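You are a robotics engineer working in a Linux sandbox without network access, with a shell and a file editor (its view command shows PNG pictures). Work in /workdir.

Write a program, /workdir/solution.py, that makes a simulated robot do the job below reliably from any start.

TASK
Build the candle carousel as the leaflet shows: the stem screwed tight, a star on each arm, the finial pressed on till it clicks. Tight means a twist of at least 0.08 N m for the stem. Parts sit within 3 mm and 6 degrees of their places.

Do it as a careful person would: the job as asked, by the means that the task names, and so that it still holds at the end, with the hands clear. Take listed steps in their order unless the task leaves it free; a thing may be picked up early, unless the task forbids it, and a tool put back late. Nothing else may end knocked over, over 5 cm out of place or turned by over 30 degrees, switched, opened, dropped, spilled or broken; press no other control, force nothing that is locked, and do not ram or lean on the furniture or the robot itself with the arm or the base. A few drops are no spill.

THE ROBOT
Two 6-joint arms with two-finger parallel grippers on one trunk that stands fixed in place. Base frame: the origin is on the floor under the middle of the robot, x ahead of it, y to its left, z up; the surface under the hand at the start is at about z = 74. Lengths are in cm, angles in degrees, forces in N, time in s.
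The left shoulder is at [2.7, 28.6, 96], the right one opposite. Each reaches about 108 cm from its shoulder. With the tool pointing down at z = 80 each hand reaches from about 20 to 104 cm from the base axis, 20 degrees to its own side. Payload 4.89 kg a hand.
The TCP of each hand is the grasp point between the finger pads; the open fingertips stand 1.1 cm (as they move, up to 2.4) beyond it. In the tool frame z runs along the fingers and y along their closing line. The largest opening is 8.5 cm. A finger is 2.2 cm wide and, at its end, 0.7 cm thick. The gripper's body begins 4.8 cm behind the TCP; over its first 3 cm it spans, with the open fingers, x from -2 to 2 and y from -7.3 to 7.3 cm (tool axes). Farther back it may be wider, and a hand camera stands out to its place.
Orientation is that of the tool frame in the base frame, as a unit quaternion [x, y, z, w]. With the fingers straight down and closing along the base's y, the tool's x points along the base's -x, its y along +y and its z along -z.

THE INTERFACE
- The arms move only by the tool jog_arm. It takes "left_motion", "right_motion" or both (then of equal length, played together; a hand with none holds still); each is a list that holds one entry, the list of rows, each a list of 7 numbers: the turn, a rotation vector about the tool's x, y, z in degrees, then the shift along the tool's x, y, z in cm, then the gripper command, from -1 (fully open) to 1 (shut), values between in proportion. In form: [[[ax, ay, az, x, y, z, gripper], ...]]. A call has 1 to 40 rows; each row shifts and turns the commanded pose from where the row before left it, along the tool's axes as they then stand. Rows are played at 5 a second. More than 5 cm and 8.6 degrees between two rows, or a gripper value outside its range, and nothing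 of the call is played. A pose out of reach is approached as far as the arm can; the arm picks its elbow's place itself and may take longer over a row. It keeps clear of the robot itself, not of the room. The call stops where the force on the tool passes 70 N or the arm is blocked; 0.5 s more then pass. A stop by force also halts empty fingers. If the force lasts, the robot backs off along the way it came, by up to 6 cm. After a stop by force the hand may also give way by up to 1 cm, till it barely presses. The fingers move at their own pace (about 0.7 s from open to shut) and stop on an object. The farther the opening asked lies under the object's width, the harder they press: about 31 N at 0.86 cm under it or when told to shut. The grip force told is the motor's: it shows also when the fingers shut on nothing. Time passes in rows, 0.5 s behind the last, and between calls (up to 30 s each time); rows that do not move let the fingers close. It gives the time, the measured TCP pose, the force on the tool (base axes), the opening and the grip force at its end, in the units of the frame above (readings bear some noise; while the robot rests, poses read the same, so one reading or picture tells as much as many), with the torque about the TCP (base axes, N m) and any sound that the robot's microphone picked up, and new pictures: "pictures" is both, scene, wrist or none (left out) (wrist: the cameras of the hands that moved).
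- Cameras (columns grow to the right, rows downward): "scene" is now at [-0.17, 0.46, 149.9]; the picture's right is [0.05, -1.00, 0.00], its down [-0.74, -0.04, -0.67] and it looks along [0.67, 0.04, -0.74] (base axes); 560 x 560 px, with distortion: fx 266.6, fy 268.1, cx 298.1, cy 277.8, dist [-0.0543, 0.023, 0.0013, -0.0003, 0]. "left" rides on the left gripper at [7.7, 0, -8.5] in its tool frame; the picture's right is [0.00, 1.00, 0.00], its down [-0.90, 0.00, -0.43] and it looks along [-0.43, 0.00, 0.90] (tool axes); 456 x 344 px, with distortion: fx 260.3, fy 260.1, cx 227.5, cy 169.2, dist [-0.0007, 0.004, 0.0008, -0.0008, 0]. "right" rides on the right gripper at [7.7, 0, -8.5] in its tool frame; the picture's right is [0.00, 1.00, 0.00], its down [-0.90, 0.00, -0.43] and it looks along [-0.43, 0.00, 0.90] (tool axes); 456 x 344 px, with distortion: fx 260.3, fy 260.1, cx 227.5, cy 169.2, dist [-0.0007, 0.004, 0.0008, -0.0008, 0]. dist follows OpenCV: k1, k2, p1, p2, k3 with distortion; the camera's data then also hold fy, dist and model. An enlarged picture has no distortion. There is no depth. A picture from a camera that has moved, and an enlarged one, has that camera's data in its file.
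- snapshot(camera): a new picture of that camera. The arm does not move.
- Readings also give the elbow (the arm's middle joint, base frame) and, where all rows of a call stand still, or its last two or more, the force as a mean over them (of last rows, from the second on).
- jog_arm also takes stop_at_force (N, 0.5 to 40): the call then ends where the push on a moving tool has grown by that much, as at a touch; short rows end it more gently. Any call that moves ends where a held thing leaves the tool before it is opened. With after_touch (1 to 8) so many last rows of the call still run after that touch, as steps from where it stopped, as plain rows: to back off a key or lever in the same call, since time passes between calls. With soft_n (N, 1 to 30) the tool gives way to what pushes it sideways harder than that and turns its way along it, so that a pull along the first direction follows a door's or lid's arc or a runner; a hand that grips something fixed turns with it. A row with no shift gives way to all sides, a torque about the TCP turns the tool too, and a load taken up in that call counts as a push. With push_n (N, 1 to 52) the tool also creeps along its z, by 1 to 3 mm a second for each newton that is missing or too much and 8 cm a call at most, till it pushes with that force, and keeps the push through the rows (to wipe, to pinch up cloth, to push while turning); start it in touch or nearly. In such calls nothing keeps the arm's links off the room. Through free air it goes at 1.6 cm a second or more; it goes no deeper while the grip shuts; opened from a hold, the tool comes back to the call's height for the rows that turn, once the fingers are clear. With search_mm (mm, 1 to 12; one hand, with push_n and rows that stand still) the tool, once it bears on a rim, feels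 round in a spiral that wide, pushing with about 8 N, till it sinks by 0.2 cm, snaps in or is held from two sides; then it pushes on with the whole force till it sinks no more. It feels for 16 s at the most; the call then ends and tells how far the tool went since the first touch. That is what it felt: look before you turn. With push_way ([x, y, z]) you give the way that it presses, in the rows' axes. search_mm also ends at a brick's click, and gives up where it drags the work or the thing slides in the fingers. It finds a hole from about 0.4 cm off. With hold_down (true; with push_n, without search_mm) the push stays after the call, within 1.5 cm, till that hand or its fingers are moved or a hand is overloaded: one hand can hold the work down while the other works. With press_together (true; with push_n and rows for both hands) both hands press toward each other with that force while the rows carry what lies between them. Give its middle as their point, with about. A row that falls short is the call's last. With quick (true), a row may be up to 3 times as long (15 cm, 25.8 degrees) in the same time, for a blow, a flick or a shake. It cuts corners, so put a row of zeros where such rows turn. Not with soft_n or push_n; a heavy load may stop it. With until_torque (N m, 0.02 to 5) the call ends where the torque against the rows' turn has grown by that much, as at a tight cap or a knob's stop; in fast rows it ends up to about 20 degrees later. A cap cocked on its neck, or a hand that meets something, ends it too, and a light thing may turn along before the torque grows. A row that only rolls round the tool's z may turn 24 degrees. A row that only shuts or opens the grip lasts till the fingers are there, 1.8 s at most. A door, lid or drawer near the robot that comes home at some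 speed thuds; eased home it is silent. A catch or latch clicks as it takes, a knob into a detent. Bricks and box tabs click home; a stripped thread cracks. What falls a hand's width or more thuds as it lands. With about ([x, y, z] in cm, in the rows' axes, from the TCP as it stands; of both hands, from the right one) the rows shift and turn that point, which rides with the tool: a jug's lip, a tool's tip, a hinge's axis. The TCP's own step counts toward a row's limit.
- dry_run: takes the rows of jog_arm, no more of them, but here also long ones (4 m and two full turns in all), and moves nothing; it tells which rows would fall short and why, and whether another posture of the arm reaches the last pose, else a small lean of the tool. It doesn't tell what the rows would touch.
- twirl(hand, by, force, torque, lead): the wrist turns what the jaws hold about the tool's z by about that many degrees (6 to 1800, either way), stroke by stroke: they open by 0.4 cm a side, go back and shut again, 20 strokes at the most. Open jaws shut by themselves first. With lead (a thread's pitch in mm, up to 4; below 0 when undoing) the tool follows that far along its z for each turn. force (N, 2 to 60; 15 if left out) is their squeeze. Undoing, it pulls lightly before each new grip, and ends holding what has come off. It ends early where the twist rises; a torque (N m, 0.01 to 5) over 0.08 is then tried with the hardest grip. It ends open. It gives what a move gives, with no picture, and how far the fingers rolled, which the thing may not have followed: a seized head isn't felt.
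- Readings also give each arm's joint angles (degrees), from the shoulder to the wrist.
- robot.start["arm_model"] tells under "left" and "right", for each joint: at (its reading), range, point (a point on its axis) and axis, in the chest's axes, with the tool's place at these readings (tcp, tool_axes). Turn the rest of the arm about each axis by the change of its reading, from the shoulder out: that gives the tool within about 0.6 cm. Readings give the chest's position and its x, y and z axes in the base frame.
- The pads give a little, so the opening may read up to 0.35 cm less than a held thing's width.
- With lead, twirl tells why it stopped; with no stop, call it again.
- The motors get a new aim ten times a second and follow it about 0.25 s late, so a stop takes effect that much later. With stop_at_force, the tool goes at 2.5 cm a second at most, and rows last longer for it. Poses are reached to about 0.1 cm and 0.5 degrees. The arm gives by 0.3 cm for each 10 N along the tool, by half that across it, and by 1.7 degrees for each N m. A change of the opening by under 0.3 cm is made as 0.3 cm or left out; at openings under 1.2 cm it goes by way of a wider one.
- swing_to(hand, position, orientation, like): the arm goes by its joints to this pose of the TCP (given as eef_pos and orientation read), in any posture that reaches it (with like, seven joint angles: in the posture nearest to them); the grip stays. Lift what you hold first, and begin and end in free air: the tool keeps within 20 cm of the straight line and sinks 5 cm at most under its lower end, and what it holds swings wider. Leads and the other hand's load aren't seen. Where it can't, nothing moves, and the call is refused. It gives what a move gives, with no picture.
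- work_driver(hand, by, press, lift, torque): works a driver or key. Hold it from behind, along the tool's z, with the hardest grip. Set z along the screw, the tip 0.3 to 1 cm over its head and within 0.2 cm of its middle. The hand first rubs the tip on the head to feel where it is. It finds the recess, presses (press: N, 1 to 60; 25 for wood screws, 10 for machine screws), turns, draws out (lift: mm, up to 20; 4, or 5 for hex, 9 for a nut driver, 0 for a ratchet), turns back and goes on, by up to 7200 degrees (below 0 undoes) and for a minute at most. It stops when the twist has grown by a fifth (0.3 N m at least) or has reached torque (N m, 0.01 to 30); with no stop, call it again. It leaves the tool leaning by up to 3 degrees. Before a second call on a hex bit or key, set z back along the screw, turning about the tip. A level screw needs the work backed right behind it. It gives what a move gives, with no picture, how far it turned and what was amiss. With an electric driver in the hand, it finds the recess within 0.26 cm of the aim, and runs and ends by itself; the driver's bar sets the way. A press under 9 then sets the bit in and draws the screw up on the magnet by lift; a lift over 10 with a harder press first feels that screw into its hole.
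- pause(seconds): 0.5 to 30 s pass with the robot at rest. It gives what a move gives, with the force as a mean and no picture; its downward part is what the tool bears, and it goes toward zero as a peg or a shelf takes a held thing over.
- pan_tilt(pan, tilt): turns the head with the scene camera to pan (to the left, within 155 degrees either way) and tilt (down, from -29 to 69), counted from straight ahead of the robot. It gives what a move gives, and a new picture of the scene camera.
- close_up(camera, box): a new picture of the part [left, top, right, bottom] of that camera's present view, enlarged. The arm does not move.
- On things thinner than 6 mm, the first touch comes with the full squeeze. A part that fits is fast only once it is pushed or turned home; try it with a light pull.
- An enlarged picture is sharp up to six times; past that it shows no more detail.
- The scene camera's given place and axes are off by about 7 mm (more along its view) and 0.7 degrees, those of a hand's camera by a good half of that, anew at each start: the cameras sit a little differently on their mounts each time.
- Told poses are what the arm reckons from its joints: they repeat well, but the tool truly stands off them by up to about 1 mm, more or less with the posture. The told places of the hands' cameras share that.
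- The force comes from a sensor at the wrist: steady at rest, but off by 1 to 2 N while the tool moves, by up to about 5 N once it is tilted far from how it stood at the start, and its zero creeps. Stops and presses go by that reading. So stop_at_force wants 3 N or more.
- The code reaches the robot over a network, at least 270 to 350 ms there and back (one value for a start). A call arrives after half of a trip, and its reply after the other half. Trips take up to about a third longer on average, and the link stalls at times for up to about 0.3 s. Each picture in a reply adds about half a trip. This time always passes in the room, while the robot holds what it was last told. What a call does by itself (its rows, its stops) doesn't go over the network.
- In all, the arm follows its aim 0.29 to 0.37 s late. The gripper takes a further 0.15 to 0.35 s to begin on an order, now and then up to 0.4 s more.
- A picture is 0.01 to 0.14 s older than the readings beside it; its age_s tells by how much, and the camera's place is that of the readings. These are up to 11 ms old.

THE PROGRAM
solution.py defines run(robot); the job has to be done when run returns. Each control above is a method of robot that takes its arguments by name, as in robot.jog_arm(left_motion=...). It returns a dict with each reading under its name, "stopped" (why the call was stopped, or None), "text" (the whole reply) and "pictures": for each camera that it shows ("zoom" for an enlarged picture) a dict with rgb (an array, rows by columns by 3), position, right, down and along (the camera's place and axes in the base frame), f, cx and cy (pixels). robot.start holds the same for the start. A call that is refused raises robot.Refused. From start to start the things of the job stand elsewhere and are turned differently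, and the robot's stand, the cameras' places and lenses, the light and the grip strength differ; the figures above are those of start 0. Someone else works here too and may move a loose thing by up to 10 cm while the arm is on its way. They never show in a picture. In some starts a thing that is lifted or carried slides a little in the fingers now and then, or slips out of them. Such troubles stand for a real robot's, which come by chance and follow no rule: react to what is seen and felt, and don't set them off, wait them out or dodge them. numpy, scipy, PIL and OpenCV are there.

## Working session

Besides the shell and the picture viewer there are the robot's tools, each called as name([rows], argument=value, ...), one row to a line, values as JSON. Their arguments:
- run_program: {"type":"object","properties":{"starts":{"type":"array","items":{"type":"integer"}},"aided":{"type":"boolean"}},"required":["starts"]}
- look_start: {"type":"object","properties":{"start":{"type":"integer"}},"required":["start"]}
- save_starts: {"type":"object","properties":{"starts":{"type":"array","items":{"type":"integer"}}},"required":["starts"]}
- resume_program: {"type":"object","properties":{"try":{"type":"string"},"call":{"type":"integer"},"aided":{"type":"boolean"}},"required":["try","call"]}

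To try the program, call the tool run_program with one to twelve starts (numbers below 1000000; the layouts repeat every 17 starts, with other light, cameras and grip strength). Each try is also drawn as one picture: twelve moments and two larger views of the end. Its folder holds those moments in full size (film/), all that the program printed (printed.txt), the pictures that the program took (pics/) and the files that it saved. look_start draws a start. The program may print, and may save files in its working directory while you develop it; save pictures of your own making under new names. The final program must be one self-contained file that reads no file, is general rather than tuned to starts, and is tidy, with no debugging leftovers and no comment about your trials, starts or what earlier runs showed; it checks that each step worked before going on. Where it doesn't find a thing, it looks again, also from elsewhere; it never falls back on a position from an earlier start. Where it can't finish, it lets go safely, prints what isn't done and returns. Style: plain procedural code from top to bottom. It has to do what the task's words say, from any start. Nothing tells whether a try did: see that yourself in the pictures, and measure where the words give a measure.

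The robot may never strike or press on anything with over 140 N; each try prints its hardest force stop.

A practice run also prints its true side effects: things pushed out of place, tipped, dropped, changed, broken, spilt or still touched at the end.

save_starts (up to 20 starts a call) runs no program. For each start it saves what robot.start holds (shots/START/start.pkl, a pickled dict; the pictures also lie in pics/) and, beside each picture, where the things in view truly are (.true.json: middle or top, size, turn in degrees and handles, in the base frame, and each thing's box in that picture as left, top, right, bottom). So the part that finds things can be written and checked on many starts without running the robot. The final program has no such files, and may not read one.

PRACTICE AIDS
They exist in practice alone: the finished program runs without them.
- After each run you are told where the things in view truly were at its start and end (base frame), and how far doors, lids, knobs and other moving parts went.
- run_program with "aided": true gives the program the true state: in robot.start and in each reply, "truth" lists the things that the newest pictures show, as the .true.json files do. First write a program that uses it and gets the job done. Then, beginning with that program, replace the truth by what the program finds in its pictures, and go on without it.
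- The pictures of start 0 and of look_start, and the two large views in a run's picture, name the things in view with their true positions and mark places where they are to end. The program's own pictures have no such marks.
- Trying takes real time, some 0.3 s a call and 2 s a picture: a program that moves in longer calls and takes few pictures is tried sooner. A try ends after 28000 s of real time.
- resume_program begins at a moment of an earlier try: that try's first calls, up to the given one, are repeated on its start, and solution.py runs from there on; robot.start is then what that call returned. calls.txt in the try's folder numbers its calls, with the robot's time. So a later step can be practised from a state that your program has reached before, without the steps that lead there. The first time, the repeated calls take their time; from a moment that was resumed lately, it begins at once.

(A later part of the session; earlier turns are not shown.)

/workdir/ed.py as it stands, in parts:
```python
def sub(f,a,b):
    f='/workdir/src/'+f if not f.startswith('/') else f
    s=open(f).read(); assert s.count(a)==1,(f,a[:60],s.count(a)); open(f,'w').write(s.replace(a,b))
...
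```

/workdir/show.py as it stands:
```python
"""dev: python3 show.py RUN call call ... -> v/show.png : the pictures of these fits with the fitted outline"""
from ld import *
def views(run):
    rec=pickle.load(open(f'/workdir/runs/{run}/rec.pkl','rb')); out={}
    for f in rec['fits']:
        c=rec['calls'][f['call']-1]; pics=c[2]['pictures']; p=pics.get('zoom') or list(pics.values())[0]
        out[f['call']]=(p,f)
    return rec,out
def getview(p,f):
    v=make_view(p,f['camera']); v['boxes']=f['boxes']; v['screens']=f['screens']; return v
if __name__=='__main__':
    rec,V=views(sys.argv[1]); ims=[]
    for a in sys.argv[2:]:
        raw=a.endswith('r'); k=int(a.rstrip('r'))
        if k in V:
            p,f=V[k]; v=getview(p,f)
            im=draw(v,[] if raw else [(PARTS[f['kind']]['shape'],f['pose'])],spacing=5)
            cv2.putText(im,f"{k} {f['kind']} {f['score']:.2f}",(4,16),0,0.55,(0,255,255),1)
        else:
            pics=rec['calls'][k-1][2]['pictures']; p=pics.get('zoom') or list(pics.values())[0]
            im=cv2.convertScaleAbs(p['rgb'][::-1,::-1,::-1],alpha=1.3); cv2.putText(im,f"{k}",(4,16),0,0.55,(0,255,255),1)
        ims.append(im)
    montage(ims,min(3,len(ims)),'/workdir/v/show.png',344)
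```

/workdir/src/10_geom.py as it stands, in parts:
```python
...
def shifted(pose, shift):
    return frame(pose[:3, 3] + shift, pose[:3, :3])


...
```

```bash
cd /workdir && cat src/65_stray.py src/70_handle.py
```

```text
# ---------------------------------------------------------------- finding parts that got away


def table_room(also_free=False):
    """For each cell how far the bare table reached all round it at the start of the step."""
    free = bare_table(STATE["views before"]) | also_free
    return CELL * cv2.distanceTransform(free.astype(np.uint8), cv2.DIST_L2, 5)


def changed_places(views):
    """The places where these views differ from those at the start of the step, the plainest first."""
    total, near = np.zeros(CHART.shape[:2], np.float32), np.ones((3, 3), np.uint8)
    cells = np.dstack([CHART, np.full(total.shape, TABLE + 0.8)])
    for before, now in zip(STATE["views before"], views):
        old, new = (np.log(sample(cv2.GaussianBlur(view["rgb"], (0, 0), 1.0), project(view, cells)) + 8)
                    for view in (before, now))
        old, new = (colour - 0.6 * colour.mean(axis=2, keepdims=True) for colour in (old, new))
        change = norm(np.maximum(0, np.maximum(new - cv2.dilate(old, near), cv2.erode(old, near) - new)), axis=2)
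        unexplained = np.pad(np.ones(np.subtract(now["rgb"].shape[:2], 8), np.float32), 4)
        for kind, pose in STATE["taken"] + [thing for thing in carousel() if thing[0] != "base"]:
            blank(unexplained, project(now, extent(kind, pose)))
        total = np.maximum(total, change * sample(unexplained, project(now, cells)))
    total, places = cv2.GaussianBlur(np.clip(total - 0.04, 0, 0.3), (0, 0), 2.5) * (cells[..., 0] < 103), []
    while len(places) < 5 and total.max() > 0.01:
        place = cells[np.unravel_index(np.argmax(total), total.shape)]
        total[norm(cells - place, axis=2) < 4.5] = 0
        places.append(place)
    return places


def resting_poses(kind, place):
    """Poses in which a part may rest on the table with its middle over a place."""
    shape, period, poses = PARTS[kind]["shape"], PARTS[kind]["period"], []
    for tip in PARTS[kind]["lies"]:
        for yaw, roll in product(range(0, 360, 10) if tip else [0], range(0, period or 1, 30 if tip else 8)):
            axes = turn([0, 0, yaw]) @ turn([0, tip, 0]) @ turn([0, 0, roll])
            lowest = (shape["points"] @ axes[2]).min()
            poses.append(frame([*(place - axes @ shape["middle"])[:2], TABLE - lowest], axes))
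    return poses


def recognise(shape, view, poses, reach):
    """The best fit of a shape that lies about as in one of many poses, and its support."""
    ray = carry(poses[0], shape["middle"]) - view["camera"][:3, 3]
    ray /= norm(ray)
    view, turns = {**view, "searched": True}, np.vstack([np.zeros(3), np.eye(3), -np.eye(3)])
    guesses = [shifted(pose, depth * reach * ray) for pose in poses for depth in (-0.8, -0.25, 0.3)]
    for angle in (12, 8, 5, 3):
        slides = sorted(((*best_slide(shape, guess, view, reach), guess) for guess in guesses), key=first, reverse=True)
        poses = [shifted(guess, shift) for _, shift, guess in slides[:2 * angle]]
        guesses = [moved(pose, frame(carry(pose, shape["middle"])), [*depth * angle * ray, *angle * way])
                   for pose in poses for way in turns for depth in (0, -0.08, 0.08)]
        reach = 0.8
    return match(shape, view, guesses, reach, [2, 2, 2, 6, 6, 5], tries=6)


def search_place(hand, kind, place):
    """Look at a place from two sides for a part that lies there anyhow; returns its pose or None."""
    shape, reach = PARTS[kind]["shape"], 5.0 if kind in ("stem", "crown", "fan") else 3.0
    travel(hand, viewpoint(hand, place, 14 + 2 * reach), OPEN)
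    poses = resting_poses(kind, place)
    view = {**look(hand, np.vstack([extent(kind, pose) for pose in poses]), reach),
            "screens": screens(hand, kind, poses[0])}
    pose, score = recognise(shape, view, poses, reach)
    if score < SEEN or any(name == kind and norm((inv(other) @ pose)[:3, 3]) < 1.5 for name, other in carousel()):
        return None
    views, fits, slack = [], [pose], [1, 1, 1, 4, 4, 5]
    for swing in (-35, 35):
        also = [(kind, fits[-1])]
        travel(hand, viewpoint(hand, middle_of(kind, fits[-1]), 12 + reach, swing, also), also=also)
        views.append(look_at(hand, kind, fits[-1], 1.2))
        fits.append(match(shape, views[-1], fits[-1:], 1.0, slack)[0])
    for view in views:
        fits.append(match(shape, view, fits[-1:], 1.0, slack)[0])
    pose = triangulate(shape, views, fits[-2:])
    together = min(support(shape, pose, view) for view in views)
    apart = min(support(shape, fit, view) for fit, view in zip(fits[-2:], views))
    return pose if together > SEEN or apart > PLAINLY_SEEN else None


def retrieve(hand, kind, goal):
    """Look for a part that has got away: on its seat, where it was taken, and wherever the table has changed."""
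    last, places = STATE["left at"], changed_places(overview())
    if last is not None:
        places.append(np.array([*last[:2, 3], TABLE + 0.8]))
        for guess in [goal] + [pose for _, pose in STATE["taken"][-1:]]:
            if flat_distance(guess[:3, 3], last[:3, 3]) < 6:
                travel(hand, viewpoint(hand, middle_of(kind, guess), 17))
                pose = sight(hand, kind, guess, 1.0, spin=120, tilt=4, least=PLAINLY_SEEN)
                if pose is not None:
                    return pose
    for place in places:
        with suppress(Setback):
            pose = search_place(hand, kind, place)
            if pose is not None:
                return pose
    return None
# ---------------------------------------------------------------- taking and placing parts

SPARE = 1.5


def grip_pose(width, low, yaw, lean, beyond=None):
    """The tool's pose when it grips the z axis of a frame, with the pads' lowest corner at the height low.

    The pads are centred on that axis, or end at the distance beyond past it."""
    sine, cosine = abs(np.sin(np.radians(lean))), np.cos(np.radians(lean))
    ahead = 1.2 * sine * cosine if beyond is None else beyond - 0.6 + 0.6 * sine - 0.5 * cosine
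    tip = np.sign(lean) * ahead * heading(yaw) + (low + 0.6 - 0.6 * cosine + 0.7 * sine) * UP
    axes = tool_axes(yaw, lean)
    return frame(tip - fingertip(width) * axes[:, 2], axes)


def grasps(kind, pose, leans):
    """The grips on a part in its own frame, each with a cost. One that lies is taken from its top's side."""
    width, low = PARTS[kind]["width"], PARTS[kind]["low"]
    if not is_lying(pose):
        yaws = range(160, 201, 10) if kind == "star" else range(0, 360, 15)
        return [(rank / 4, grip_pose(width, low, yaw, lean)) for rank, lean in enumerate(leans) for yaw in yaws]
    downward = azimuth(-pose[2, :3])
    return [(abs(lean - 55) / 20 - beyond, grip_pose(width, low, downward + 90 - 90 * side, side * lean, beyond))
            for lean in range(25, 81, 5) for side in (1, -1) for beyond in (0.8, 0.65, 0.5, 0.35)]


def surroundings(kind, pose):
    """The obstacles round a part, and last the level that it rests on."""
    drums = obstacles(middle_of(kind, pose))
    if is_lying(pose):
        drums[-1, 3] = max(TABLE, extent(kind, pose)[:, 2].min() - 0.05)
    return drums


def strain(hand, grip, width, rise, drums):
    """How awkward a tool pose is; infinite if the hand has no room there, or no reach to rise from it."""
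    if not (in_reach(hand, grip) and in_reach(hand, shifted(grip, rise * UP))):
        return np.inf
    under = drums[:, 3] < carry(grip, (0, 0, fingertip(width + SPARE)))[2]
    room = clearance(grip, hand_body(width + SPARE), drums[~under])
    if room < 0.05 or clearance(grip, hand_body(width), drums[under]) < 0.1:
        return np.inf
    misses = sum(norm((grip - missed)[:3] * [4, 4, 4, 1]) < 3 for missed in STATE["missed grips"])
    return abs(attitude(hand, grip)[3]) / 90 + 2 * max(0, 1.5 - room) + 2 * misses


def part_strain(hand, kind, grip, drums):
    return strain(hand, grip, PARTS[kind]["width"], max(headroom(kind), PARTS[kind]["entry"]) + 3.5, drums)


def turn_off(kind, pose, goal):
    """By how much a part is turned away from how it should face."""
    return wrap(yaw_of(pose) - yaw_of(goal), PARTS[kind].get("pitch", 360)) if PARTS[kind]["period"] else 0.0


def seatings(kind, goal):
    """The poses in which a part can be put on at its goal. If need be, a star goes on facing sideways."""
    return [spun(goal, yaw) for yaw in (spread(105, 15) if kind == "star" else range(0, 360, PARTS[kind]["pitch"]))]


def easiest(hand, kind, places, grasp):
    """The least strain of a grip at any of these turns of one place, and that turn's index."""
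    drums, offs = obstacles(places[0][:3, 3]), [abs(turn_off(kind, place, places[0])) for place in places]
    return min((part_strain(hand, kind, place @ grasp, drums) + (5 + off / 90 if off > 1 else 0), index)
               for index, (place, off) in enumerate(zip(places, offs)))


def choose_grasp(hand, kind, pose, places=(), leans=(15, 20, 10, 25, 5, 30, 0, 35)):
    """The grip that suits a part both where it is and at one of the places where it is to go, or None."""
    drums, best = surroundings(kind, pose), (np.inf, None)
    options = [(cost + part_strain(hand, kind, pose @ grasp, drums), grasp) for cost, grasp in grasps(kind, pose, leans)]
    for cost, grasp in sorted(options, key=first):
        if cost < best[0]:
            best = min(best, (cost + (easiest(hand, kind, places, grasp)[0] if places else 0), grasp), key=first)
    return best[1]


def find(hand, kind):
    """Go over a part that waits to be used and measure it; returns its pose or None."""
    for guess in sightings(hand, kind):
        grasp = choose_grasp(hand, kind, guess)
        if grasp is not None:
            travel(hand, shifted(guess @ grasp, (headroom(kind) + 3.5) * UP), PARTS[kind]["width"] + SPARE)
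            pose = sight(hand, kind, guess, 1.4, spin=60 if kind == "fan" else 16)
            forget(guess)
            if pose is not None:
                return pose
    return None


def locate(hand, kind, goal):
    """The pose of the next part of a kind. One that has just got away goes first."""
    pose = None if STATE["left at"] is None else retrieve(hand, kind, goal)
    if pose is None:
        pose = find(hand, kind)
    if pose is None and STATE["left at"] is None:
        pose = retrieve(hand, kind, goal)
    if pose is None:
        raise Setback(f"the {kind} was not found")
    return pose


def take_hold(hand, kind, pose, grasp, width=None):
    """Bring the fingers round a part, see that it is still there, and close them on it."""
    width, STATE["left at"] = width or PARTS[kind]["width"], pose
    if grasp is None:
        raise Setback(f"no grip on the {kind} is in reach")
    travel(hand, shifted(pose @ grasp, headroom(kind) * UP), width + SPARE, also=[(kind, pose)])
    seen = sight(hand, kind, pose, 0.6, spin=4) if move(hand, pose @ grasp, 0.5, stop_at_force=5) else None
    if seen is not None:
        if is_lying(pose):
            seen[2, 3] = max(seen[2, 3], pose[2, 3] - 0.05)
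        home_in(hand, seen @ grasp, (0, 0, fingertip(width)), 0.08)
        held = inv(tool(hand)) @ seen
        set_fingers(hand, 0)
        if -0.45 < opening(hand) - width < 0.3:
            STATE["held"][hand], STATE["gripped"][hand] = (kind, held), opening(hand)
            return
        set_fingers(hand, width + SPARE)
    STATE["missed grips"].append(pose @ grasp)
    lift(hand, headroom(kind) + 2)
    raise Setback(f"the {kind} was not where the fingers came down")


def any_grip(hand, kind, pose):
    """The easiest grip from above on a lying part, and the width that it spans."""
    drums, options = surroundings(kind, pose), [(np.inf, None, None)]
    for rank, (point, yaw, width) in enumerate(SPANS.get(kind, ())):
        span = upright(carry(pose, point), azimuth(pose[:3, 2]) + yaw)
        depths = [depth for depth in (span[2, 3] - drums[-1, 3] - 0.2, 0.5, 0.3) if depth > 0.2]
        for depth, flip, lean, aside in product(depths, (0, 180), spread(45, 15), spread(0.7, 0.7)):
            grip = span @ frame((aside, 0, 0)) @ grip_pose(width, -depth, flip, lean)
            cost = abs(lean) / 45 + abs(aside) + yaw / 45 + rank / 4 - 2 * min(depth, 0.7)
            options.append((cost + strain(hand, grip, width, 5, drums), inv(pose) @ grip, width))
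    return min(options, key=first)[1:]


def lay_out(hand, kind, pose, goal):
    """Move a part that lies awkwardly to a free place, turned so that it can be taken; returns that place."""
    grasp, width = any_grip(hand, kind, pose)
    if grasp is None:
        # Others of its kind go first then, which makes room.
        STATE["left at"] = None
        STATE["loose"].append((kind, pose))
        raise Setback(f"no grip on the {kind} is in reach")
    middle, drums = middle_of(kind, pose), obstacles()
    balls, drop = np.pad(PARTS[kind]["shape"]["points"], ((0, 0), (0, 1))), TABLE - extent(kind, pose)[:, 2].min()
    places = sorted(CHART[::5, ::5][table_room()[::5, ::5] > 5], key=lambda xy: flat_distance(xy, (70, 22 * SIDE[hand])))
    for place, yaw in product(places[:60], spread(180, 45)):
        there = moved(pose, frame(middle), [*(place - middle[:2]), drop, 0, 0, yaw])
        if (clearance(there, balls, drums[:-1]) > 3 and in_reach(hand, there @ grasp)
                and choose_grasp(hand, kind, there, seatings(kind, goal)) is not None):
            take_hold(hand, kind, pose, grasp, width)
            travel(hand, shifted(there @ grasp, 1.6 * UP))
            let_go(hand, set_down=True)
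            return middle_of(kind, there)
    raise Setback(f"there is no room to lay out the {kind}")


def pick_up(hand, kind, pose, goal):
    """Take a part with a grip that suits its goal, and draw it off what it rests on."""
    if is_lying(pose) and choose_grasp(hand, kind, pose, seatings(kind, goal)) is None:
        pose = search_place(hand, kind, lay_out(hand, kind, pose, goal))
        if pose is None:
            raise Setback(f"the {kind} did not stay where it was laid")
    take_hold(hand, kind, pose, choose_grasp(hand, kind, pose, seatings(kind, goal)))
    STATE["taken"].append((kind, pose))
    height = extent(kind, pose)[:, 2].min() - TABLE
    lift(hand, 1.7 if height < 0.6 else 2.6 if height < 6 else PARTS[kind]["entry"] + 1, 0.6)
    if kind == "star" and not is_lying(pose):
        move(hand, shifted(tool(hand), 3 * pose[:3, 0]), 1.5)


def is_seated(kind, pose, goal):
    """Whether a part is at its goal, leaving its turn about the upright aside."""
    rocking = 0.3 if kind == "star" else 0.0
    return (flat_distance(pose[:3, 3], goal[:3, 3]) < 0.25 + rocking / 3 and tilt_of(pose) < 5.5
            and -0.3 - rocking < pose[2, 3] - goal[2, 3] < 0.25 + rocking / 2)


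def leave_facing(hand, goal):
    """Turn the held part on its pin, as far as the wrist can, till it faces as its goal does, and let go."""
    kind, held = STATE["held"][hand]
    pose, poses = tool(hand) @ held, []
    off = turn_off(kind, pose, goal)
    for angle in np.linspace(0, off, 3 + int(abs(off) / 3))[1:] if abs(off) > 1.5 else ():
        turned = moved(tool(hand), frame(pose[:3, 3]), [0, 0, 0, 0, 0, -angle])
        if abs(attitude(hand, turned)[3]) > 170:
            break
        poses.append(turned)
    follow(hand, poses)
    let_go(hand)


def measure_seat(hand, over):
    """From about over a seat, measure what the held part is to go onto; tells whether that is still there."""
    kind, poses = STATE["held"][hand][0], [over]
    if kind == "star":
        poses = [shifted(over @ frame((0, side, 0)), 1.5 * UP) for side in (-4.5, 4.5, -3, 3)]
    poses = [pose for pose in poses if in_reach(hand, pose) and not is_steep(pose)]
    if poses:
        travel(hand, min(poses[:2], key=lambda pose: norm(pose[:3, 3] - tool(hand)[:3, 3])))
    else:
        travel(hand, viewpoint(hand, carry(STATE["base"], (11.6 if kind == "star" else 3) * UP), 20))
    return measure_crown(hand) if kind == "star" else measure_base(hand)


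def put_on(hand, seat):
    """Put the held part on its seat and let go. If it catches, try a little to each side."""
    kind = STATE["held"][hand][0]
    entry, beyond = PARTS[kind]["entry"], 0.7 if kind == "star" else 0.4
    for nudge in ((0, 0), (0.13, 0), (-0.13, 0), (0, 0.13), (0, -0.13), (0.28, 0), (-0.28, 0)):
        grasp = inv(STATE["held"][hand][1])
        cost, index = easiest(hand, kind, seatings(kind, seat()), grasp)
        if cost == np.inf:
            raise Setback(f"the seat of the {kind} is out of reach")
        if not measure_seat(hand, shifted(seatings(kind, seat())[index], (entry + 3.5) * UP) @ grasp):
            find_base(hand)
            continue
        goal = seatings(kind, seat())[index]
        if is_steep(goal @ grasp):
            travel(hand, shifted(goal, (entry + 5) * UP) @ grasp)
        measure_load(hand)
        held = STATE["held"][hand][1]
        start = shifted(goal @ inv(held), [0, 0, entry + 0.4])
        start = shifted(start, turn([0, 0, azimuth(start[:3, 1]) + 90]) @ [*nudge, 0])
        if kind == "star" or is_steep(start):
            move(hand, shifted(start, 3.5 * UP), 1.5)
        if move(hand, start, 0.5, stop_at_force=5):
            home_in(hand, start, held[:3, 3], 0.03)
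            touched = lower(hand, [(0.8, 0.13), (entry - 0.7, 0.35), (min(entry - 0.4, 0.3) + beyond, 0.1)])
            if is_seated(kind, measure_load(hand), goal) and touched:
                leave_facing(hand, goal)
                return
        lift(hand, entry + 2, 1.0)
    raise Setback(f"the {kind} would not go on")


def true_up(hand, kind, seat):
    """See that a part sits on its seat and turn it there if it faces wrong; returns its pose."""
    facing = STATE["left at"] if kind == "star" else seat()
    for attempt in range(6):
        if is_steep(tool(hand)):
            travel(hand, viewpoint(hand, middle_of(kind, seat()), 17))
        if kind == "star":
            measure_crown(hand)
        goal = seat()
        pose = sight(hand, kind, upright(goal[:3, 3], yaw_of(facing)), 0.6, spin=24 if kind == "star" else 60, tilt=4)
        if pose is None or not is_seated(kind, pose, goal):
            raise Setback(f"the {kind} does not sit in its place")
        off = turn_off(kind, pose, goal)
        if abs(off) < 3 or attempt > 2 and abs(off) < 5:
            return pose
        places = [spun(pose, -share * off) for share in (1, 0.7, 0.4, 0.1)]
        take_hold(hand, kind, pose, choose_grasp(hand, kind, pose, places))
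        measure_load(hand)
        leave_facing(hand, goal)
        facing = STATE["left at"]
    raise Setback(f"the {kind} would not stay turned as it should")
```

```bash
cd /workdir && cat src/80_job.py; cat mk.sh; cat devlog.py; cat ed.py
```

```text
# ---------------------------------------------------------------- the steps of the leaflet

WORK_SPOT = np.array([71.0, -2.0])


def with_retries(step, *arguments):
    """Do a step; after a setback do it again."""
    for attempt in range(6):
        try:
            return step(*arguments)
        except Setback as trouble:
            print(f"Setback: {trouble}.")
            if attempt == 5:
                raise


def free_spot():
    """The place nearest to the work spot to which the base can be slid in a straight line."""
    start = STATE["base"][:2, 3]
    room = table_room(also_free=norm(CHART - start, axis=2) < 9.0)
    places = CHART[room > 8.3]
    for place in places[np.argsort(norm(places - WORK_SPOT, axis=1))]:
        cells = np.round((np.linspace(start, place, 30) - CHART[0, 0]) / CELL).astype(int)
        if room[cells[:, 0], cells[:, 1]].min() > 8.0:
            return place
    return start


def bring_base():
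    """Slide the base, by its stud, to where both hands can work on it from above."""
    hand = "right"
    begin_step()
    find_base(hand)
    start = STATE["base"]
    goal = upright([*free_spot(), start[2, 3]], yaw_of(start))
    if flat_distance(start[:3, 3], goal[:3, 3]) < 3:
        return
    take_hold(hand, "base", start, choose_grasp(hand, "base", start, [goal], leans=(20, 15, 25, 30, 35)))
    raised = shifted(tool(hand), 0.55 * UP)
    over = shifted(raised, goal[:3, 3] - start[:3, 3])
    follow(hand, way(hand, tool(hand), raised, 0.2) + way(hand, raised, over, 1.2)
           + way(hand, over, shifted(over, -0.55 * UP), 0.2))
    let_go(hand)
    STATE["base"] = upright([*STATE["left at"][:2, 3], start[2, 3]], yaw_of(start))
    pose = sight(hand, "base", STATE["base"], 1.0, spin=60, tilt=0.1)
    if pose is None or flat_distance(pose[:3, 3], goal[:3, 3]) > 3:
        raise Setback("the base did not come along")
    STATE["base"] = pose


def install(kind, seat):
    """Fetch a part, put it on and see that it sits; seat() tells where that is by the latest measure."""
    hand = PARTS[kind]["hand"]
    if not STATE["held"][hand]:
        STATE["left at"] = pose = locate(hand, kind, seat())
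        if not is_seated(kind, pose, seat()):
            pick_up(hand, kind, pose, seat())
    if STATE["held"][hand]:
        put_on(hand, seat)
    pose = true_up(hand, kind, seat)
    STATE["built"].append((kind, inv(STATE["base"]) @ (pose if PARTS[kind]["period"] else seat())))
    STATE["left at"] = None


def pin_seat(number):
    """The seat of a star, under the tip of a pin of the crown as that stands now."""
    pin = seat_of("crown") @ PINS[number]
    return STATE["base"] @ upright([*carry(pin, 1.2 * UP)[:2], 11.92], yaw_of(pin))


def crown_seat():
    return STATE["base"] @ upright(11.6 * UP, 60)


def screw_stem():
    hand = "left"
    if not measure_base(hand):
        find_base(hand)
    stem = STATE["base"] @ seat_of("stem")
    take_hold(hand, "stem", stem, choose_grasp(hand, "stem", stem, leans=[0]))
    for _ in range(4):
        reason = call("twirl", hand=hand, by=1440, force=15, torque=0.15, lead=1.0)["stopped"]
        if reason:
            break
    let_go(hand)
    if not reason or "torque asked for" not in reason:
        raise Setback("the stem did not tighten")
    note_seat("stem", frame(1.6 * UP))
    measure_base(hand)
    true_up(hand, "stem", lambda: STATE["base"] @ seat_of("stem"))
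    STATE["tight"] = True


def true_crown():
    """Turn the crown back if it has spun while the stars were hung."""
    hand = "right"
    travel(hand, viewpoint(hand, crown_seat()[:3, 3], 17))
    measure_base(hand)
    note_seat("crown", inv(STATE["base"]) @ true_up(hand, "crown", crown_seat))


def press_finial():
    """Press the finial home with the shut fingertips."""
    hand = "right"
    for force in (22, 28, 34):
        if not measure_base(hand):
            find_base(hand)
        tip = carry(STATE["base"] @ seat_of("finial"), 2.6 * UP)
        axes = tool_axes(bearing_to(hand, tip), 0)
        over = frame(tip + axes @ (0, 0.35, -fingertip(0) - 0.6), axes)
        travel(hand, shifted(over, 2 * UP), 0)
        home_in(hand, over, (0, 0, fingertip(0)), 0.08)
        lower(hand, [(0.5, 0.15), (0.5 + 0.04 * force, 0.08)], force)
        clicked = "snap" in STATE["reading"]["text"]
        lift(hand, 4)
        if clicked:
            return
    raise Setback("the finial did not click")


def get_ready():
    for hand in HANDS:
        for lookout in lookouts(hand):
            travel(hand, lookout, OPEN)
            if calibrate(hand):
                break
        park(hand)


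def place_base():
    with_retries(bring_base)


def place_tea_lights():
    begin_step()
    for cup in CUPS:
        with_retries(install, "tea light", lambda: STATE["base"] @ cup)
    if flat_distance(STATE["base"][:3, 3], WORK_SPOT) > 4:
        place_base()


def place_stem():
    begin_step()
    with_retries(install, "stem", lambda: STATE["base"] @ frame(1.9 * UP))
    with_retries(screw_stem)


def place_crown():
    begin_step()
    with_retries(install, "crown", crown_seat)


def hang_stars():
    begin_step()
    for number in range(3):
        with_retries(install, "star", lambda: pin_seat(number))
    with_retries(true_crown)


def place_fan():
    begin_step()
    with_retries(install, "fan", lambda: STATE["base"] @ upright(13.4 * UP, yaw_of(seat_of("crown"))))


def place_finial():
    begin_step()
    with_retries(install, "finial", lambda: STATE["base"] @ frame(16.0 * UP))
    with_retries(press_finial)


def clear_hands():
    """Put back what the hands hold and take them out of the way."""
    for hand in HANDS:
        try:
            if STATE["held"][hand] and STATE["taken"]:
                travel(hand, shifted(STATE["taken"][-1][1], 3 * UP) @ inv(STATE["held"][hand][1]))
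            if STATE["held"][hand]:
                let_go(hand, set_down=True)
            park(hand)
        except Setback as trouble:
            print(f"The {hand} hand stays where it is: {trouble}.")


def run(robot):
    STATE.clear()
    STATE.update({"robot": robot, "reading": robot.start, "asked": dict.fromkeys(HANDS, OPEN), "mount": {},
                  "held": dict.fromkeys(HANDS), "gripped": {}, "missed grips": [], "taken": [], "loose": [],
                  "peg board": [], "base": None, "built": [], "tight": False})
    steps = [("getting ready", get_ready), ("the base", place_base), ("the tea lights", place_tea_lights),
             ("the stem", place_stem), ("the crown", place_crown), ("the stars", hang_stars),
             ("the fan", place_fan), ("the finial", place_finial)]
    try:
        while steps:
            steps[0][1]()
            steps.pop(0)
        print("The carousel is built.")
    except Setback:
        print("Not done:", ", ".join(name for name, _ in steps))
    clear_hands()
#!/bin/sh
# dev build: sources + logging wrapper;  "./mk.sh final" leaves the wrapper out; "./mk.sh drop 'star=2,stem=1'" forces drops
cd /workdir; if [ "$1" = final ]; then cat src/*.py > solution.py; else (cat src/*.py; sed "s/_DROP=dict(%s)/_DROP=dict($2)/" devlog.py) > solution.py; fi; python3 -c "import solution"


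# ======== development wrapper
import pickle as _pk, time as _tm, traceback as _tb, sys as _sys
_REC=dict(calls=[],fits=[]); _LOG=[]
def _say(*a):
    _LOG.append(f"[{len(_REC['calls'])}|{STATE['reading'].get('time')}] "+' '.join(str(x) for x in a))
def _f(v,n=2): return '('+' '.join(f'{x:.{n}f}' for x in np.ravel(v))+')'
def _p(T): return 'None' if T is None else f"{_f(T[:3,3])} yaw {yaw_of(T):.1f} tilt {tilt_of(T):.1f}"
_call=call
def call(control,**a):
    r=_call(control,**a)
    _REC['calls'].append((control,a,r))
    ex=[l[:200] for l in r['text'].split('\n') if not l.startswith(('left_','right_','chest','head','time','left joints','right joints','taken','stopped in row'))]
    if control in('twirl','pause') or (control=='jog_arm' and (r['stopped'] or ex)):
        h=a.get('hand') or ('left' if 'left_motion' in a else 'right')
        _say('   ',control,h[0],_f(r[h+'_eef_pos']),'F',_f(r[h+'_wrist_force'],1),'gap',r[h+'_finger_gap'],(r['stopped'] or '')[:90],ex or '')
    return r
_match=match
def match(shape,view,guesses,reach,slack,about=None,tries=3):
    t=_tm.time(); pose,score=_match(shape,view,guesses,reach,slack,about,tries)
    kind=next((k for k,p in PARTS.items() if p['shape'] is shape),'pads')
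    _REC['fits'].append(dict(call=len(_REC['calls']),kind=kind,camera=view['camera'],boxes=view['boxes'],screens=view['screens'],guess=guesses[0],pose=pose,score=score,by=_sys._getframe(1).f_code.co_name))
    d=inv(guesses[0])@pose
    _say('  ',_sys._getframe(1).f_code.co_name,kind,f'{score:.2f}',_p(pose),'d',_f(pose[:3,3]-guesses[0][:3,3]),_f(turn_vector(d[:3,:3]),1),f'{_tm.time()-t:.1f}s')
    return pose,score
def _wrap(name,show):
    f0=globals()[name]
    def f(*a,**k):
        r=f0(*a,**k); _say(name,show(r,*a,**k)); return r
    globals()[name]=f
_wrap('survey',lambda r,v:' '.join(f"{k[:3]}{_f(p[:2,3],1)}" for k,p in STATE['loose'] if k not in('post','board')))
_wrap('changed_places',lambda r,v:' '.join(_f(p[:2],1) for p in r))
_wrap('search_place',lambda r,h,k,p:_p(r))
_wrap('calibrate',lambda r,h:f"{h} {r} {_f((inv(NOMINAL_MOUNT)@STATE['mount'][h])[:3,3])}")
_wrap('choose_grasp',lambda r,h,k,p,*a,**kw:f"{k} none" if r is None else f"{k} att {_f(attitude(h,p@r),0)} lean {np.degrees(np.arcsin(-r[2,0])):.0f}")
_wrap('any_grip',lambda r,h,k,p:'none' if r[0] is None else f"{k} att {_f(attitude(h,p@r[0]),0)} w {r[1]:.1f} at {_f(r[0][:3,3])}")
_wrap('lay_out',lambda r,*a:_f(r))
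_wrap('home_in',lambda r,h,g,pt,w:f"miss {_f(carry(g,pt)-carry(tool(h),pt),3)}")
_wrap('is_seated',lambda r,k,p,g:f"{k} {r} d {_f(p[:3,3]-g[:3,3])} tilt {tilt_of(p):.1f} dyaw {wrap(yaw_of(p)-yaw_of(g)):.1f}")
_wrap('set_fingers',lambda r,h,g:f"{g:.1f} -> {opening(h)} F{_f(STATE['reading'][h+'_wrist_force'],1)}")
_DROP=dict(%s); _RNG=None; _ARM=[False]
_pick=pick_up
def pick_up(hand,kind,pose,goal):
    _pick(hand,kind,pose,goal)
    _ARM[0]=not is_lying(pose) and abs(pose[2,3]-TABLE-PARTS[kind]['rest'])<0.4 and _DROP.get(kind,0)>0 and _RNG.random()<0.75
_follow=follow
def follow(hand,poses,**o):
    if _ARM[0] and STATE['held'][hand] and _sys._getframe(1).f_code.co_name=='travel':
        _ARM[0]=False; kind=STATE['held'][hand][0]; _DROP[kind]-=1
        k=int(_RNG.integers(1,max(2,len(poses)-3))); w=STATE['gripped'][hand]; k0=k
        if k>20: _follow(hand,poses[:k-10]); poses=poses[k-10:]; k=10
        P=poses[:k+3]
        steps=[inv(a)@b for a,b in zip([tool(hand)]+P,P+P[-1:]*4)]
        rows=[[*map(float,turn_vector(s[:3,:3])),*map(float,s[:3,3]),1.0 if i<k-1 or i>k+3 else 1-2*(w+0.5)/OPEN] for i,s in enumerate(steps)]
        call('jog_arm',**{hand+'_motion':[rows]}); set_fingers(hand,0); _say('FORCED DROP',kind,k0,_p(tool(hand)))
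        check_grip(hand); return False
    return _follow(hand,poses,**o)
_print=print
_retries=with_retries
def with_retries(step,*a):
    try: return _retries(step,*a)
    except Setback:
        if not _DROP or not a or a[0] not in('tea light','star','fan') or any(STATE['held'].values()): raise
        STATE['left at']=None; print('GAVE UP',a[0])
def print(*a): _say('PRINT',*a); (not _DROP or 'slipped' not in a[0]) and _print(f"t={STATE['reading'].get('time')}",*a)
_run=run
def run(robot):
    global _RNG
    t=_tm.time(); _REC['start']=robot.start; _RNG=np.random.default_rng(int(abs(robot.start['left_eef_pos'][0]*robot.start['right_eef_pos'][1])*100)+int(_tm.time())//600)
    try: _run(robot)
    except Exception: _say(_tb.format_exc()); _print(_tb.format_exc()[-500:])
    _print(f'real {_tm.time()-t:.0f}s')
    if not hasattr(type(robot),'offline'):
        open('log.txt','w').write('\n'.join(_LOG)+'\n'); _pk.dump(_REC,open('rec.pkl','wb'))
def sub(f,a,b):
    f='/workdir/src/'+f if not f.startswith('/') else f
    s=open(f).read(); assert s.count(a)==1,(f,a[:60],s.count(a)); open(f,'w').write(s.replace(a,b))
def func(f,name,new):
    import re
    f='/workdir/src/'+f; s=open(f).read()
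    m=re.search(r'^def '+name+r'\(.*?(?=^\S|\Z)',s,re.S|re.M) if False else re.search(r'^def '+name+r'\((?:.*\n)(?:(?:[ \t].*)?\n)*',s,re.M)
    assert m,name
    old=m.group(0); tail=old[len(old.rstrip('\n')):]
    open(f,'w').write(s[:m.start()]+(new.strip('\n')+tail if new.strip() else '')+s[m.end():])
```

```bash
cd /workdir && cat t_search.py; cat t_seat.py; cat t_drops.py; cat lg.sh; cat ld.py; ls; ls tries 2>/dev/null | tail -30
```

```text
from show import *
def box_mid(kind,pose):
    if kind=='crown': return carry(pose,(1.6,0,.9))
    P=PARTS[kind]['shape']['points']; return carry(pose,(P.min(0)+P.max(0))/2)
S=pickle.load(open('search_set.pkl','rb')); part,parts=map(int,sys.argv[1].split('/')); kinds=sys.argv[2:]
for i,s in enumerate(S):
    f,t=s['f'],s['t']; kind=f['kind']
    if i%parts!=part or kinds and kind not in kinds: continue
    v=getview(s['p'],f); t0=time.time(); eye=f['camera'][:3,3]
    pose,score=recognise(PARTS[kind]['shape'],v,resting_poses(kind,s['place']),5.0 if kind in('stem','crown','fan') else 3.0)
    def err(p):
        if t is None: return ''
        d=box_mid(kind,p)-t['centre'] if kind!='crown' else (p[:3,3]-t['centre'])
        r=t['centre']-eye; r/=norm(r); return f"{norm(d-(d@r)*r):4.1f} {d@r:4.1f} tilt {tilt_of(p)-t['tilt']:4.0f}"
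    print(i,s['run'],f['call'],kind,'none' if t is None else t['tilt'],f"| old {f['score']:.2f} {err(f['pose'])} | new {score:.2f} {err(pose)} {time.time()-t0:.0f}s",flush=True)
import re,glob,sys,numpy as np
D={}
for f in sum([glob.glob(f'/workdir/runs/{r}_start*/log.txt') for r in sys.argv[1:]],[]):
    L=open(f).read().split('\n')
    for a,l in zip(L,L[1:]):
        m=re.search(r'is_seated (tea light|\w+) (True|False) d \((\S+) (\S+) (\S+)\) tilt (\S+)',l)
        if not m: continue
        x,y,z,t=map(float,m.groups()[2:]); 
        if np.hypot(x,y)>0.8: continue
        D.setdefault((m.group(1),'held' if 'measure_load' in a else 'free'),[]).append((np.hypot(x,y),z,t,m.group(2)=='True',f.split('/')[-2]+l.split('|')[0]))
for k,v in sorted(D.items()):
    A=np.array([q[:3] for q in v if q[3]])
    print(k,len(A),'xy',np.percentile(A[:,0],[50,95,100]).round(2),'z',np.percentile(A[:,1],[0,5,50,95,100]).round(2),'tilt',np.percentile(A[:,2],[50,95,100]).round(1))
    print('    no:',[(round(float(q[0]),2),q[1],q[2],q[4][:14]) for q in v if not q[3]][:7], sum(not q[3] for q in v))
"""dev: one line per drop: where it ended and how long the recovery took"""
import sys,re,glob
for d in sorted(glob.glob(f'/workdir/runs/{sys.argv[1]}_start*')):
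    L=open(d+'/log.txt').read().split('\n'); out=[]
    idx=[i for i,l in enumerate(L) if 'FORCED DROP' in l or 'left the tool' in l]
    for i in idx:
        m=re.match(r'\[(\d+)\|([\d.]+)\] FORCED DROP (tea light|\w+) \d+ \(\S+ \S+ (\S+)\)',L[i])
        k=m.group(3)[:3] if m else 'NAT'; s=''
        for l in L[i+1:]:
            if 'FORCED DROP' in l: s+='>'; break
            if '] lay_out' in l: s+='L'
            if 'PRINT Setback' in l and 'slipped' not in l: s+='!'
            if 'GAVE UP' in l or 'Not done' in l: s+='X'; break
            q=re.search(r'\] search_place \(.*tilt (\d+)',l)
            if q: s+='t'+q.group(1)
            if re.search(r'is_seated .* True',l): break
        out.append(f"{k}@{L[i][1:].split('|')[0]}{'^' if m and float(m.group(4))>(91 if k=='ste' else 86.5) else ''}:{s}")
    print(d.split('_')[-1],' '.join(out))
#!/bin/sh
# lg.sh RUN from to : log lines between two call numbers
awk -v a=$2 -v b=$3 -F'[[|]' '$2+0>=a && $2+0<=b' /workdir/runs/$1/log.txt | sed 's/ d (.*s$//; s/stopped in row \([0-9]*\).*/stop \1/; s/|[0-9.]*\] */] /' | cut -c1-${4:-130}
"""dev: load the sources into this namespace"""
import glob,pickle,sys,time
from mont import montage
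exec(''.join(open(f).read() for f in sorted(glob.glob('/workdir/src/*.py'))))
np.set_printoptions(precision=2,suppress=True,linewidth=170)
class Fake:
    class Refused(Exception): pass
    def __init__(s,rec,k=0): s.start=rec['start']; s.calls=rec['calls']; s.k=k
    def __getattr__(s,name):
        def f(**a):
            c=s.calls[s.k]; s.k+=1
            assert c[0]==name,(s.k,c[0],name)
            return c[2]
        return f
def draw(view,items,scale=1,gain=1.3,flip=True,spacing=4):
    im=cv2.convertScaleAbs(view['rgb'][:,:,::-1],alpha=gain)
    im=cv2.resize(im,None,fx=scale,fy=scale,interpolation=cv2.INTER_CUBIC)
    for k,(m,T) in enumerate(items):
        _,px,n=outline(m,T,view,spacing)
        for p in px:
            q=((p+0.5)*scale-0.5).round().astype(int)
            im[q[1]:q[1]+(2 if scale>1 else 1),q[0]:q[0]+(2 if scale>1 else 1)]=[(0,255,0),(255,0,255),(255,255,0)][k%3]
    return im[::-1,::-1].copy() if flip else im
NAMES={'carousel base':'base','red tea light':'tea light','three-armed crown':'crown','star charm':'star','fan wheel':'fan','stem':'stem','finial':'finial'}
def true_pose(t):
    k=NAMES.get(t['name']); c=np.array(t['centre'],float); y=t['yaw']; z=t['foot_top_z'][0]
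    if k=='crown': return k,upright([*(c+1.6*heading(y+90))[:2],z],y+270)
    if k=='star': return k,upright([*(c-0.2*heading(y))[:2],t['foot_top_z'][1]-1.4],y)
    return k,upright([c[0],c[1],z],y+90)
P0.pkl
P1.pkl
P2.pkl
P3.pkl
P4.pkl
cal1.pkl
cal1.py
d2.py
d3.py
d4.py
d5.py
d6.py
d7.py
dev_survey.py
devlog.py
dims.py
dv.py
ed.py
ld.py
lg.sh
lib0.py
lib1.py
mk.sh
mont.py
o0.txt
o1.txt
old
pics
rec12.pkl
runs
search_set.pkl
shots
show.py
solution.py
src
src_015
start0
t_bias.py
t_chg.py
t_drops.py
t_fin.py
t_foot.py
t_free.py
t_grasp.py
t_hop.py
t_kin.py
t_load.py
t_mkset.py
t_plank.py
t_re.py
t_roll.py
t_scores.py
t_search.py
t_seat.py
t_survey.py
t_truth.py
t_two.py
t_two2.py
v
```

```bash
cd /workdir && (python3 t_search.py 0/2 stem finial > o0.txt 2>&1 & python3 t_search.py 1/2 stem finial > o1.txt 2>&1; wait); cat o0.txt o1.txt | sort -n
```

```text
2 016_start6 156 stem 92 | old 0.52  0.2  0.1 tilt   -2 | new 0.38  1.7  0.5 tilt    8 3s
3 016_start6 168 stem 92 | old 0.57  0.8  2.2 tilt   -0 | new 0.38  2.2  1.3 tilt    8 2s
10 017_start0 198 stem 0 | old 0.71  0.0  0.4 tilt    1 | new 0.55  0.0  0.4 tilt    1 3s
16 017_start2 132 stem 99 | old 0.58  0.1  0.0 tilt   -1 | new 0.44  0.1 -0.0 tilt   -2 3s
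17 017_start2 138 stem 99 | old 0.56  0.1  1.0 tilt    0 | new 0.44  0.2  1.0 tilt    0 2s
18 017_start2 144 stem 99 | old 0.60  0.1  1.3 tilt    3 | new 0.37  1.1  0.7 tilt   -1 2s
19 017_start2 150 stem 99 | old 0.55  0.1  0.9 tilt    3 | new 0.44  0.1  1.0 tilt    6 2s
20 017_start2 252 stem 99 | old 0.53  0.6  1.3 tilt   -4 | new 0.42  0.5  1.5 tilt   -2 3s
21 017_start2 258 stem 99 | old 0.59  0.2  1.3 tilt    0 | new 0.43  0.5  0.6 tilt   -6 2s
22 017_start2 276 stem 99 | old 0.59  0.1  1.1 tilt    4 | new 0.42  0.1  0.6 tilt    3 2s
23 017_start2 326 stem 99 | old 0.60  0.1  1.5 tilt    4 | new 0.40  0.9  1.0 tilt    2 3s
24 017_start2 332 stem none | old 0.54  | new 0.41  2s
25 017_start2 401 stem 92 | old 0.62  0.3  1.6 tilt    2 | new 0.47  0.0  1.2 tilt    5 3s
27 017_start5 129 stem 0 | old 0.57  0.0  0.7 tilt    3 | new 0.45  0.0  0.7 tilt    4 3s
32 018_start0 163 stem 0 | old 0.63  0.1  0.2 tilt    1 | new 0.49  0.1  0.3 tilt    2 2s
38 018_start0 470 finial 88 | old 0.57  0.1  1.0 tilt   -2 | new 0.45  0.1  1.0 tilt   -3 3s
42 018_start1 176 stem 92 | old 0.58  0.8  2.1 tilt    7 | new 0.38  1.9  1.3 tilt    5 2s
47 018_start1 459 finial 89 | old 0.58  0.1  0.3 tilt    1 | new 0.43  0.1  0.3 tilt   -0 4s
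50 018_start10 143 stem 0 | old 0.68  0.0  0.8 tilt    2 | new 0.51  0.0  0.8 tilt    2 3s
55 018_start10 427 finial 0 | old 0.51  0.1  1.2 tilt    4 | new 0.35  0.1  1.2 tilt    8 3s
58 018_start12 146 stem 85 | old 0.61  0.1  0.9 tilt    6 | new 0.46  0.4  0.6 tilt   -5 3s
59 018_start12 160 stem 92 | old 0.57  0.4  1.5 tilt    2 | new 0.42  0.1 -0.1 tilt   -3 3s
63 018_start12 447 finial 89 | old 0.52  0.1  0.4 tilt   -4 | new 0.38  0.1  0.2 tilt   -3 3s
72 018_start3 164 stem 92 | old 0.58  0.8  2.0 tilt    4 | new 0.40  1.3  1.6 tilt    7 3s
73 018_start3 179 stem 92 | old 0.58  0.5  1.8 tilt    1 | new 0.46  0.5  1.7 tilt    2 2s
81 018_start3 567 finial none | old 0.03  | new 0.03  2s
82 018_start3 580 finial 0 | old 0.64  0.1  0.2 tilt    0 | new 0.50  0.1  0.2 tilt    2 4s
90 018_start4 722 finial 88 | old 0.50  0.1  1.9 tilt    6 | new 0.38  0.1  2.0 tilt    7 4s
97 018_start7 642 finial 88 | old 0.54  0.0  0.5 tilt   -0 | new 0.42  0.0  0.4 tilt    1 3s
103 018_start8 380 finial 88 | old 0.59  0.1  0.6 tilt   -1 | new 0.47  0.1  0.5 tilt   -1 3s
```

```bash
cd /workdir && python3 - <<'E'
from ed import *
sub('65_stray.py',"""        for yaw, roll in product(range(0, 360, 10) if tip else [0], range(0, period or 1, 30 if tip else 8)):
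""","""        yaws = range(0, 360, 10 if period else 5) if tip else [0]
        for yaw, roll in product(yaws, range(0, period or 1, 30 if tip else 8)):
""")
sub('65_stray.py',"""    guesses = [shifted(pose, depth * reach * ray) for pose in poses for depth in (-0.8, -0.25, 0.3)]
""","""    depths = np.linspace(-0.8, 0.3, np.clip(1200 // len(poses), 3, 10))
    guesses = [shifted(pose, depth * reach * ray) for pose in poses for depth in depths]
""")
E
(python3 t_search.py 0/2 stem finial > o0.txt 2>&1 & python3 t_search.py 1/2 stem finial > o1.txt 2>&1; wait); cat o0.txt o1.txt | sort -n | cut -d' ' -f1,4-
```

```text
2 stem 92 | old 0.52  0.2  0.1 tilt   -2 | new 0.41  2.0  1.2 tilt   10 4s
3 stem 92 | old 0.57  0.8  2.2 tilt   -0 | new 0.39  2.1  1.2 tilt    8 3s
10 stem 0 | old 0.71  0.0  0.4 tilt    1 | new 0.55  0.0  0.4 tilt    1 5s
16 stem 99 | old 0.58  0.1  0.0 tilt   -1 | new 0.45  0.1  0.2 tilt    1 4s
17 stem 99 | old 0.56  0.1  1.0 tilt    0 | new 0.38  1.2  2.1 tilt    7 5s
18 stem 99 | old 0.60  0.1  1.3 tilt    3 | new 0.36  1.4  0.9 tilt   -5 3s
19 stem 99 | old 0.55  0.1  0.9 tilt    3 | new 0.43  0.5  1.3 tilt   -3 3s
20 stem 99 | old 0.53  0.6  1.3 tilt   -4 | new 0.44  0.1  0.8 tilt    4 4s
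21 stem 99 | old 0.59  0.2  1.3 tilt    0 | new 0.46  0.1  1.1 tilt    4 5s
22 stem 99 | old 0.59  0.1  1.1 tilt    4 | new 0.42  0.1  0.6 tilt    2 5s
23 stem 99 | old 0.60  0.1  1.5 tilt    4 | new 0.37  0.9  0.5 tilt    1 4s
24 stem none | old 0.54  | new 0.44  4s
25 stem 92 | old 0.62  0.3  1.6 tilt    2 | new 0.47  0.0  1.4 tilt    6 5s
27 stem 0 | old 0.57  0.0  0.7 tilt    3 | new 0.44  0.0  0.7 tilt    3 5s
32 stem 0 | old 0.63  0.1  0.2 tilt    1 | new 0.49  0.1  0.3 tilt    1 5s
38 finial 88 | old 0.57  0.1  1.0 tilt   -2 | new 0.44  0.1  1.0 tilt   -3 6s
42 stem 92 | old 0.58  0.8  2.1 tilt    7 | new 0.45  0.7  1.9 tilt    9 4s
47 finial 89 | old 0.58  0.1  0.3 tilt    1 | new 0.43  0.1  0.3 tilt    0 6s
50 stem 0 | old 0.68  0.0  0.8 tilt    2 | new 0.51  0.0  0.7 tilt    2 3s
55 finial 0 | old 0.51  0.1  1.2 tilt    4 | new 0.33  0.1  1.2 tilt    8 6s
58 stem 85 | old 0.61  0.1  0.9 tilt    6 | new 0.45  0.2  0.7 tilt   -0 3s
59 stem 92 | old 0.57  0.4  1.5 tilt    2 | new 0.44  0.3  1.1 tilt   -0 4s
63 finial 89 | old 0.52  0.1  0.4 tilt   -4 | new 0.38  0.1  0.3 tilt   -3 5s
72 stem 92 | old 0.58  0.8  2.0 tilt    4 | new 0.42  0.5  1.4 tilt   -2 4s
73 stem 92 | old 0.58  0.5  1.8 tilt    1 | new 0.45  0.5  1.8 tilt    3 4s
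81 finial none | old 0.03  | new 0.03  5s
82 finial 0 | old 0.64  0.1  0.2 tilt    0 | new 0.50  0.1  0.2 tilt    2 4s
90 finial 88 | old 0.50  0.1  1.9 tilt    6 | new 0.37  0.1  1.9 tilt    6 4s
97 finial 88 | old 0.54  0.0  0.5 tilt   -0 | new 0.42  0.0  0.5 tilt   -0 5s
103 finial 88 | old 0.59  0.1  0.6 tilt   -1 | new 0.47  0.1  0.5 tilt   -1 4s
```

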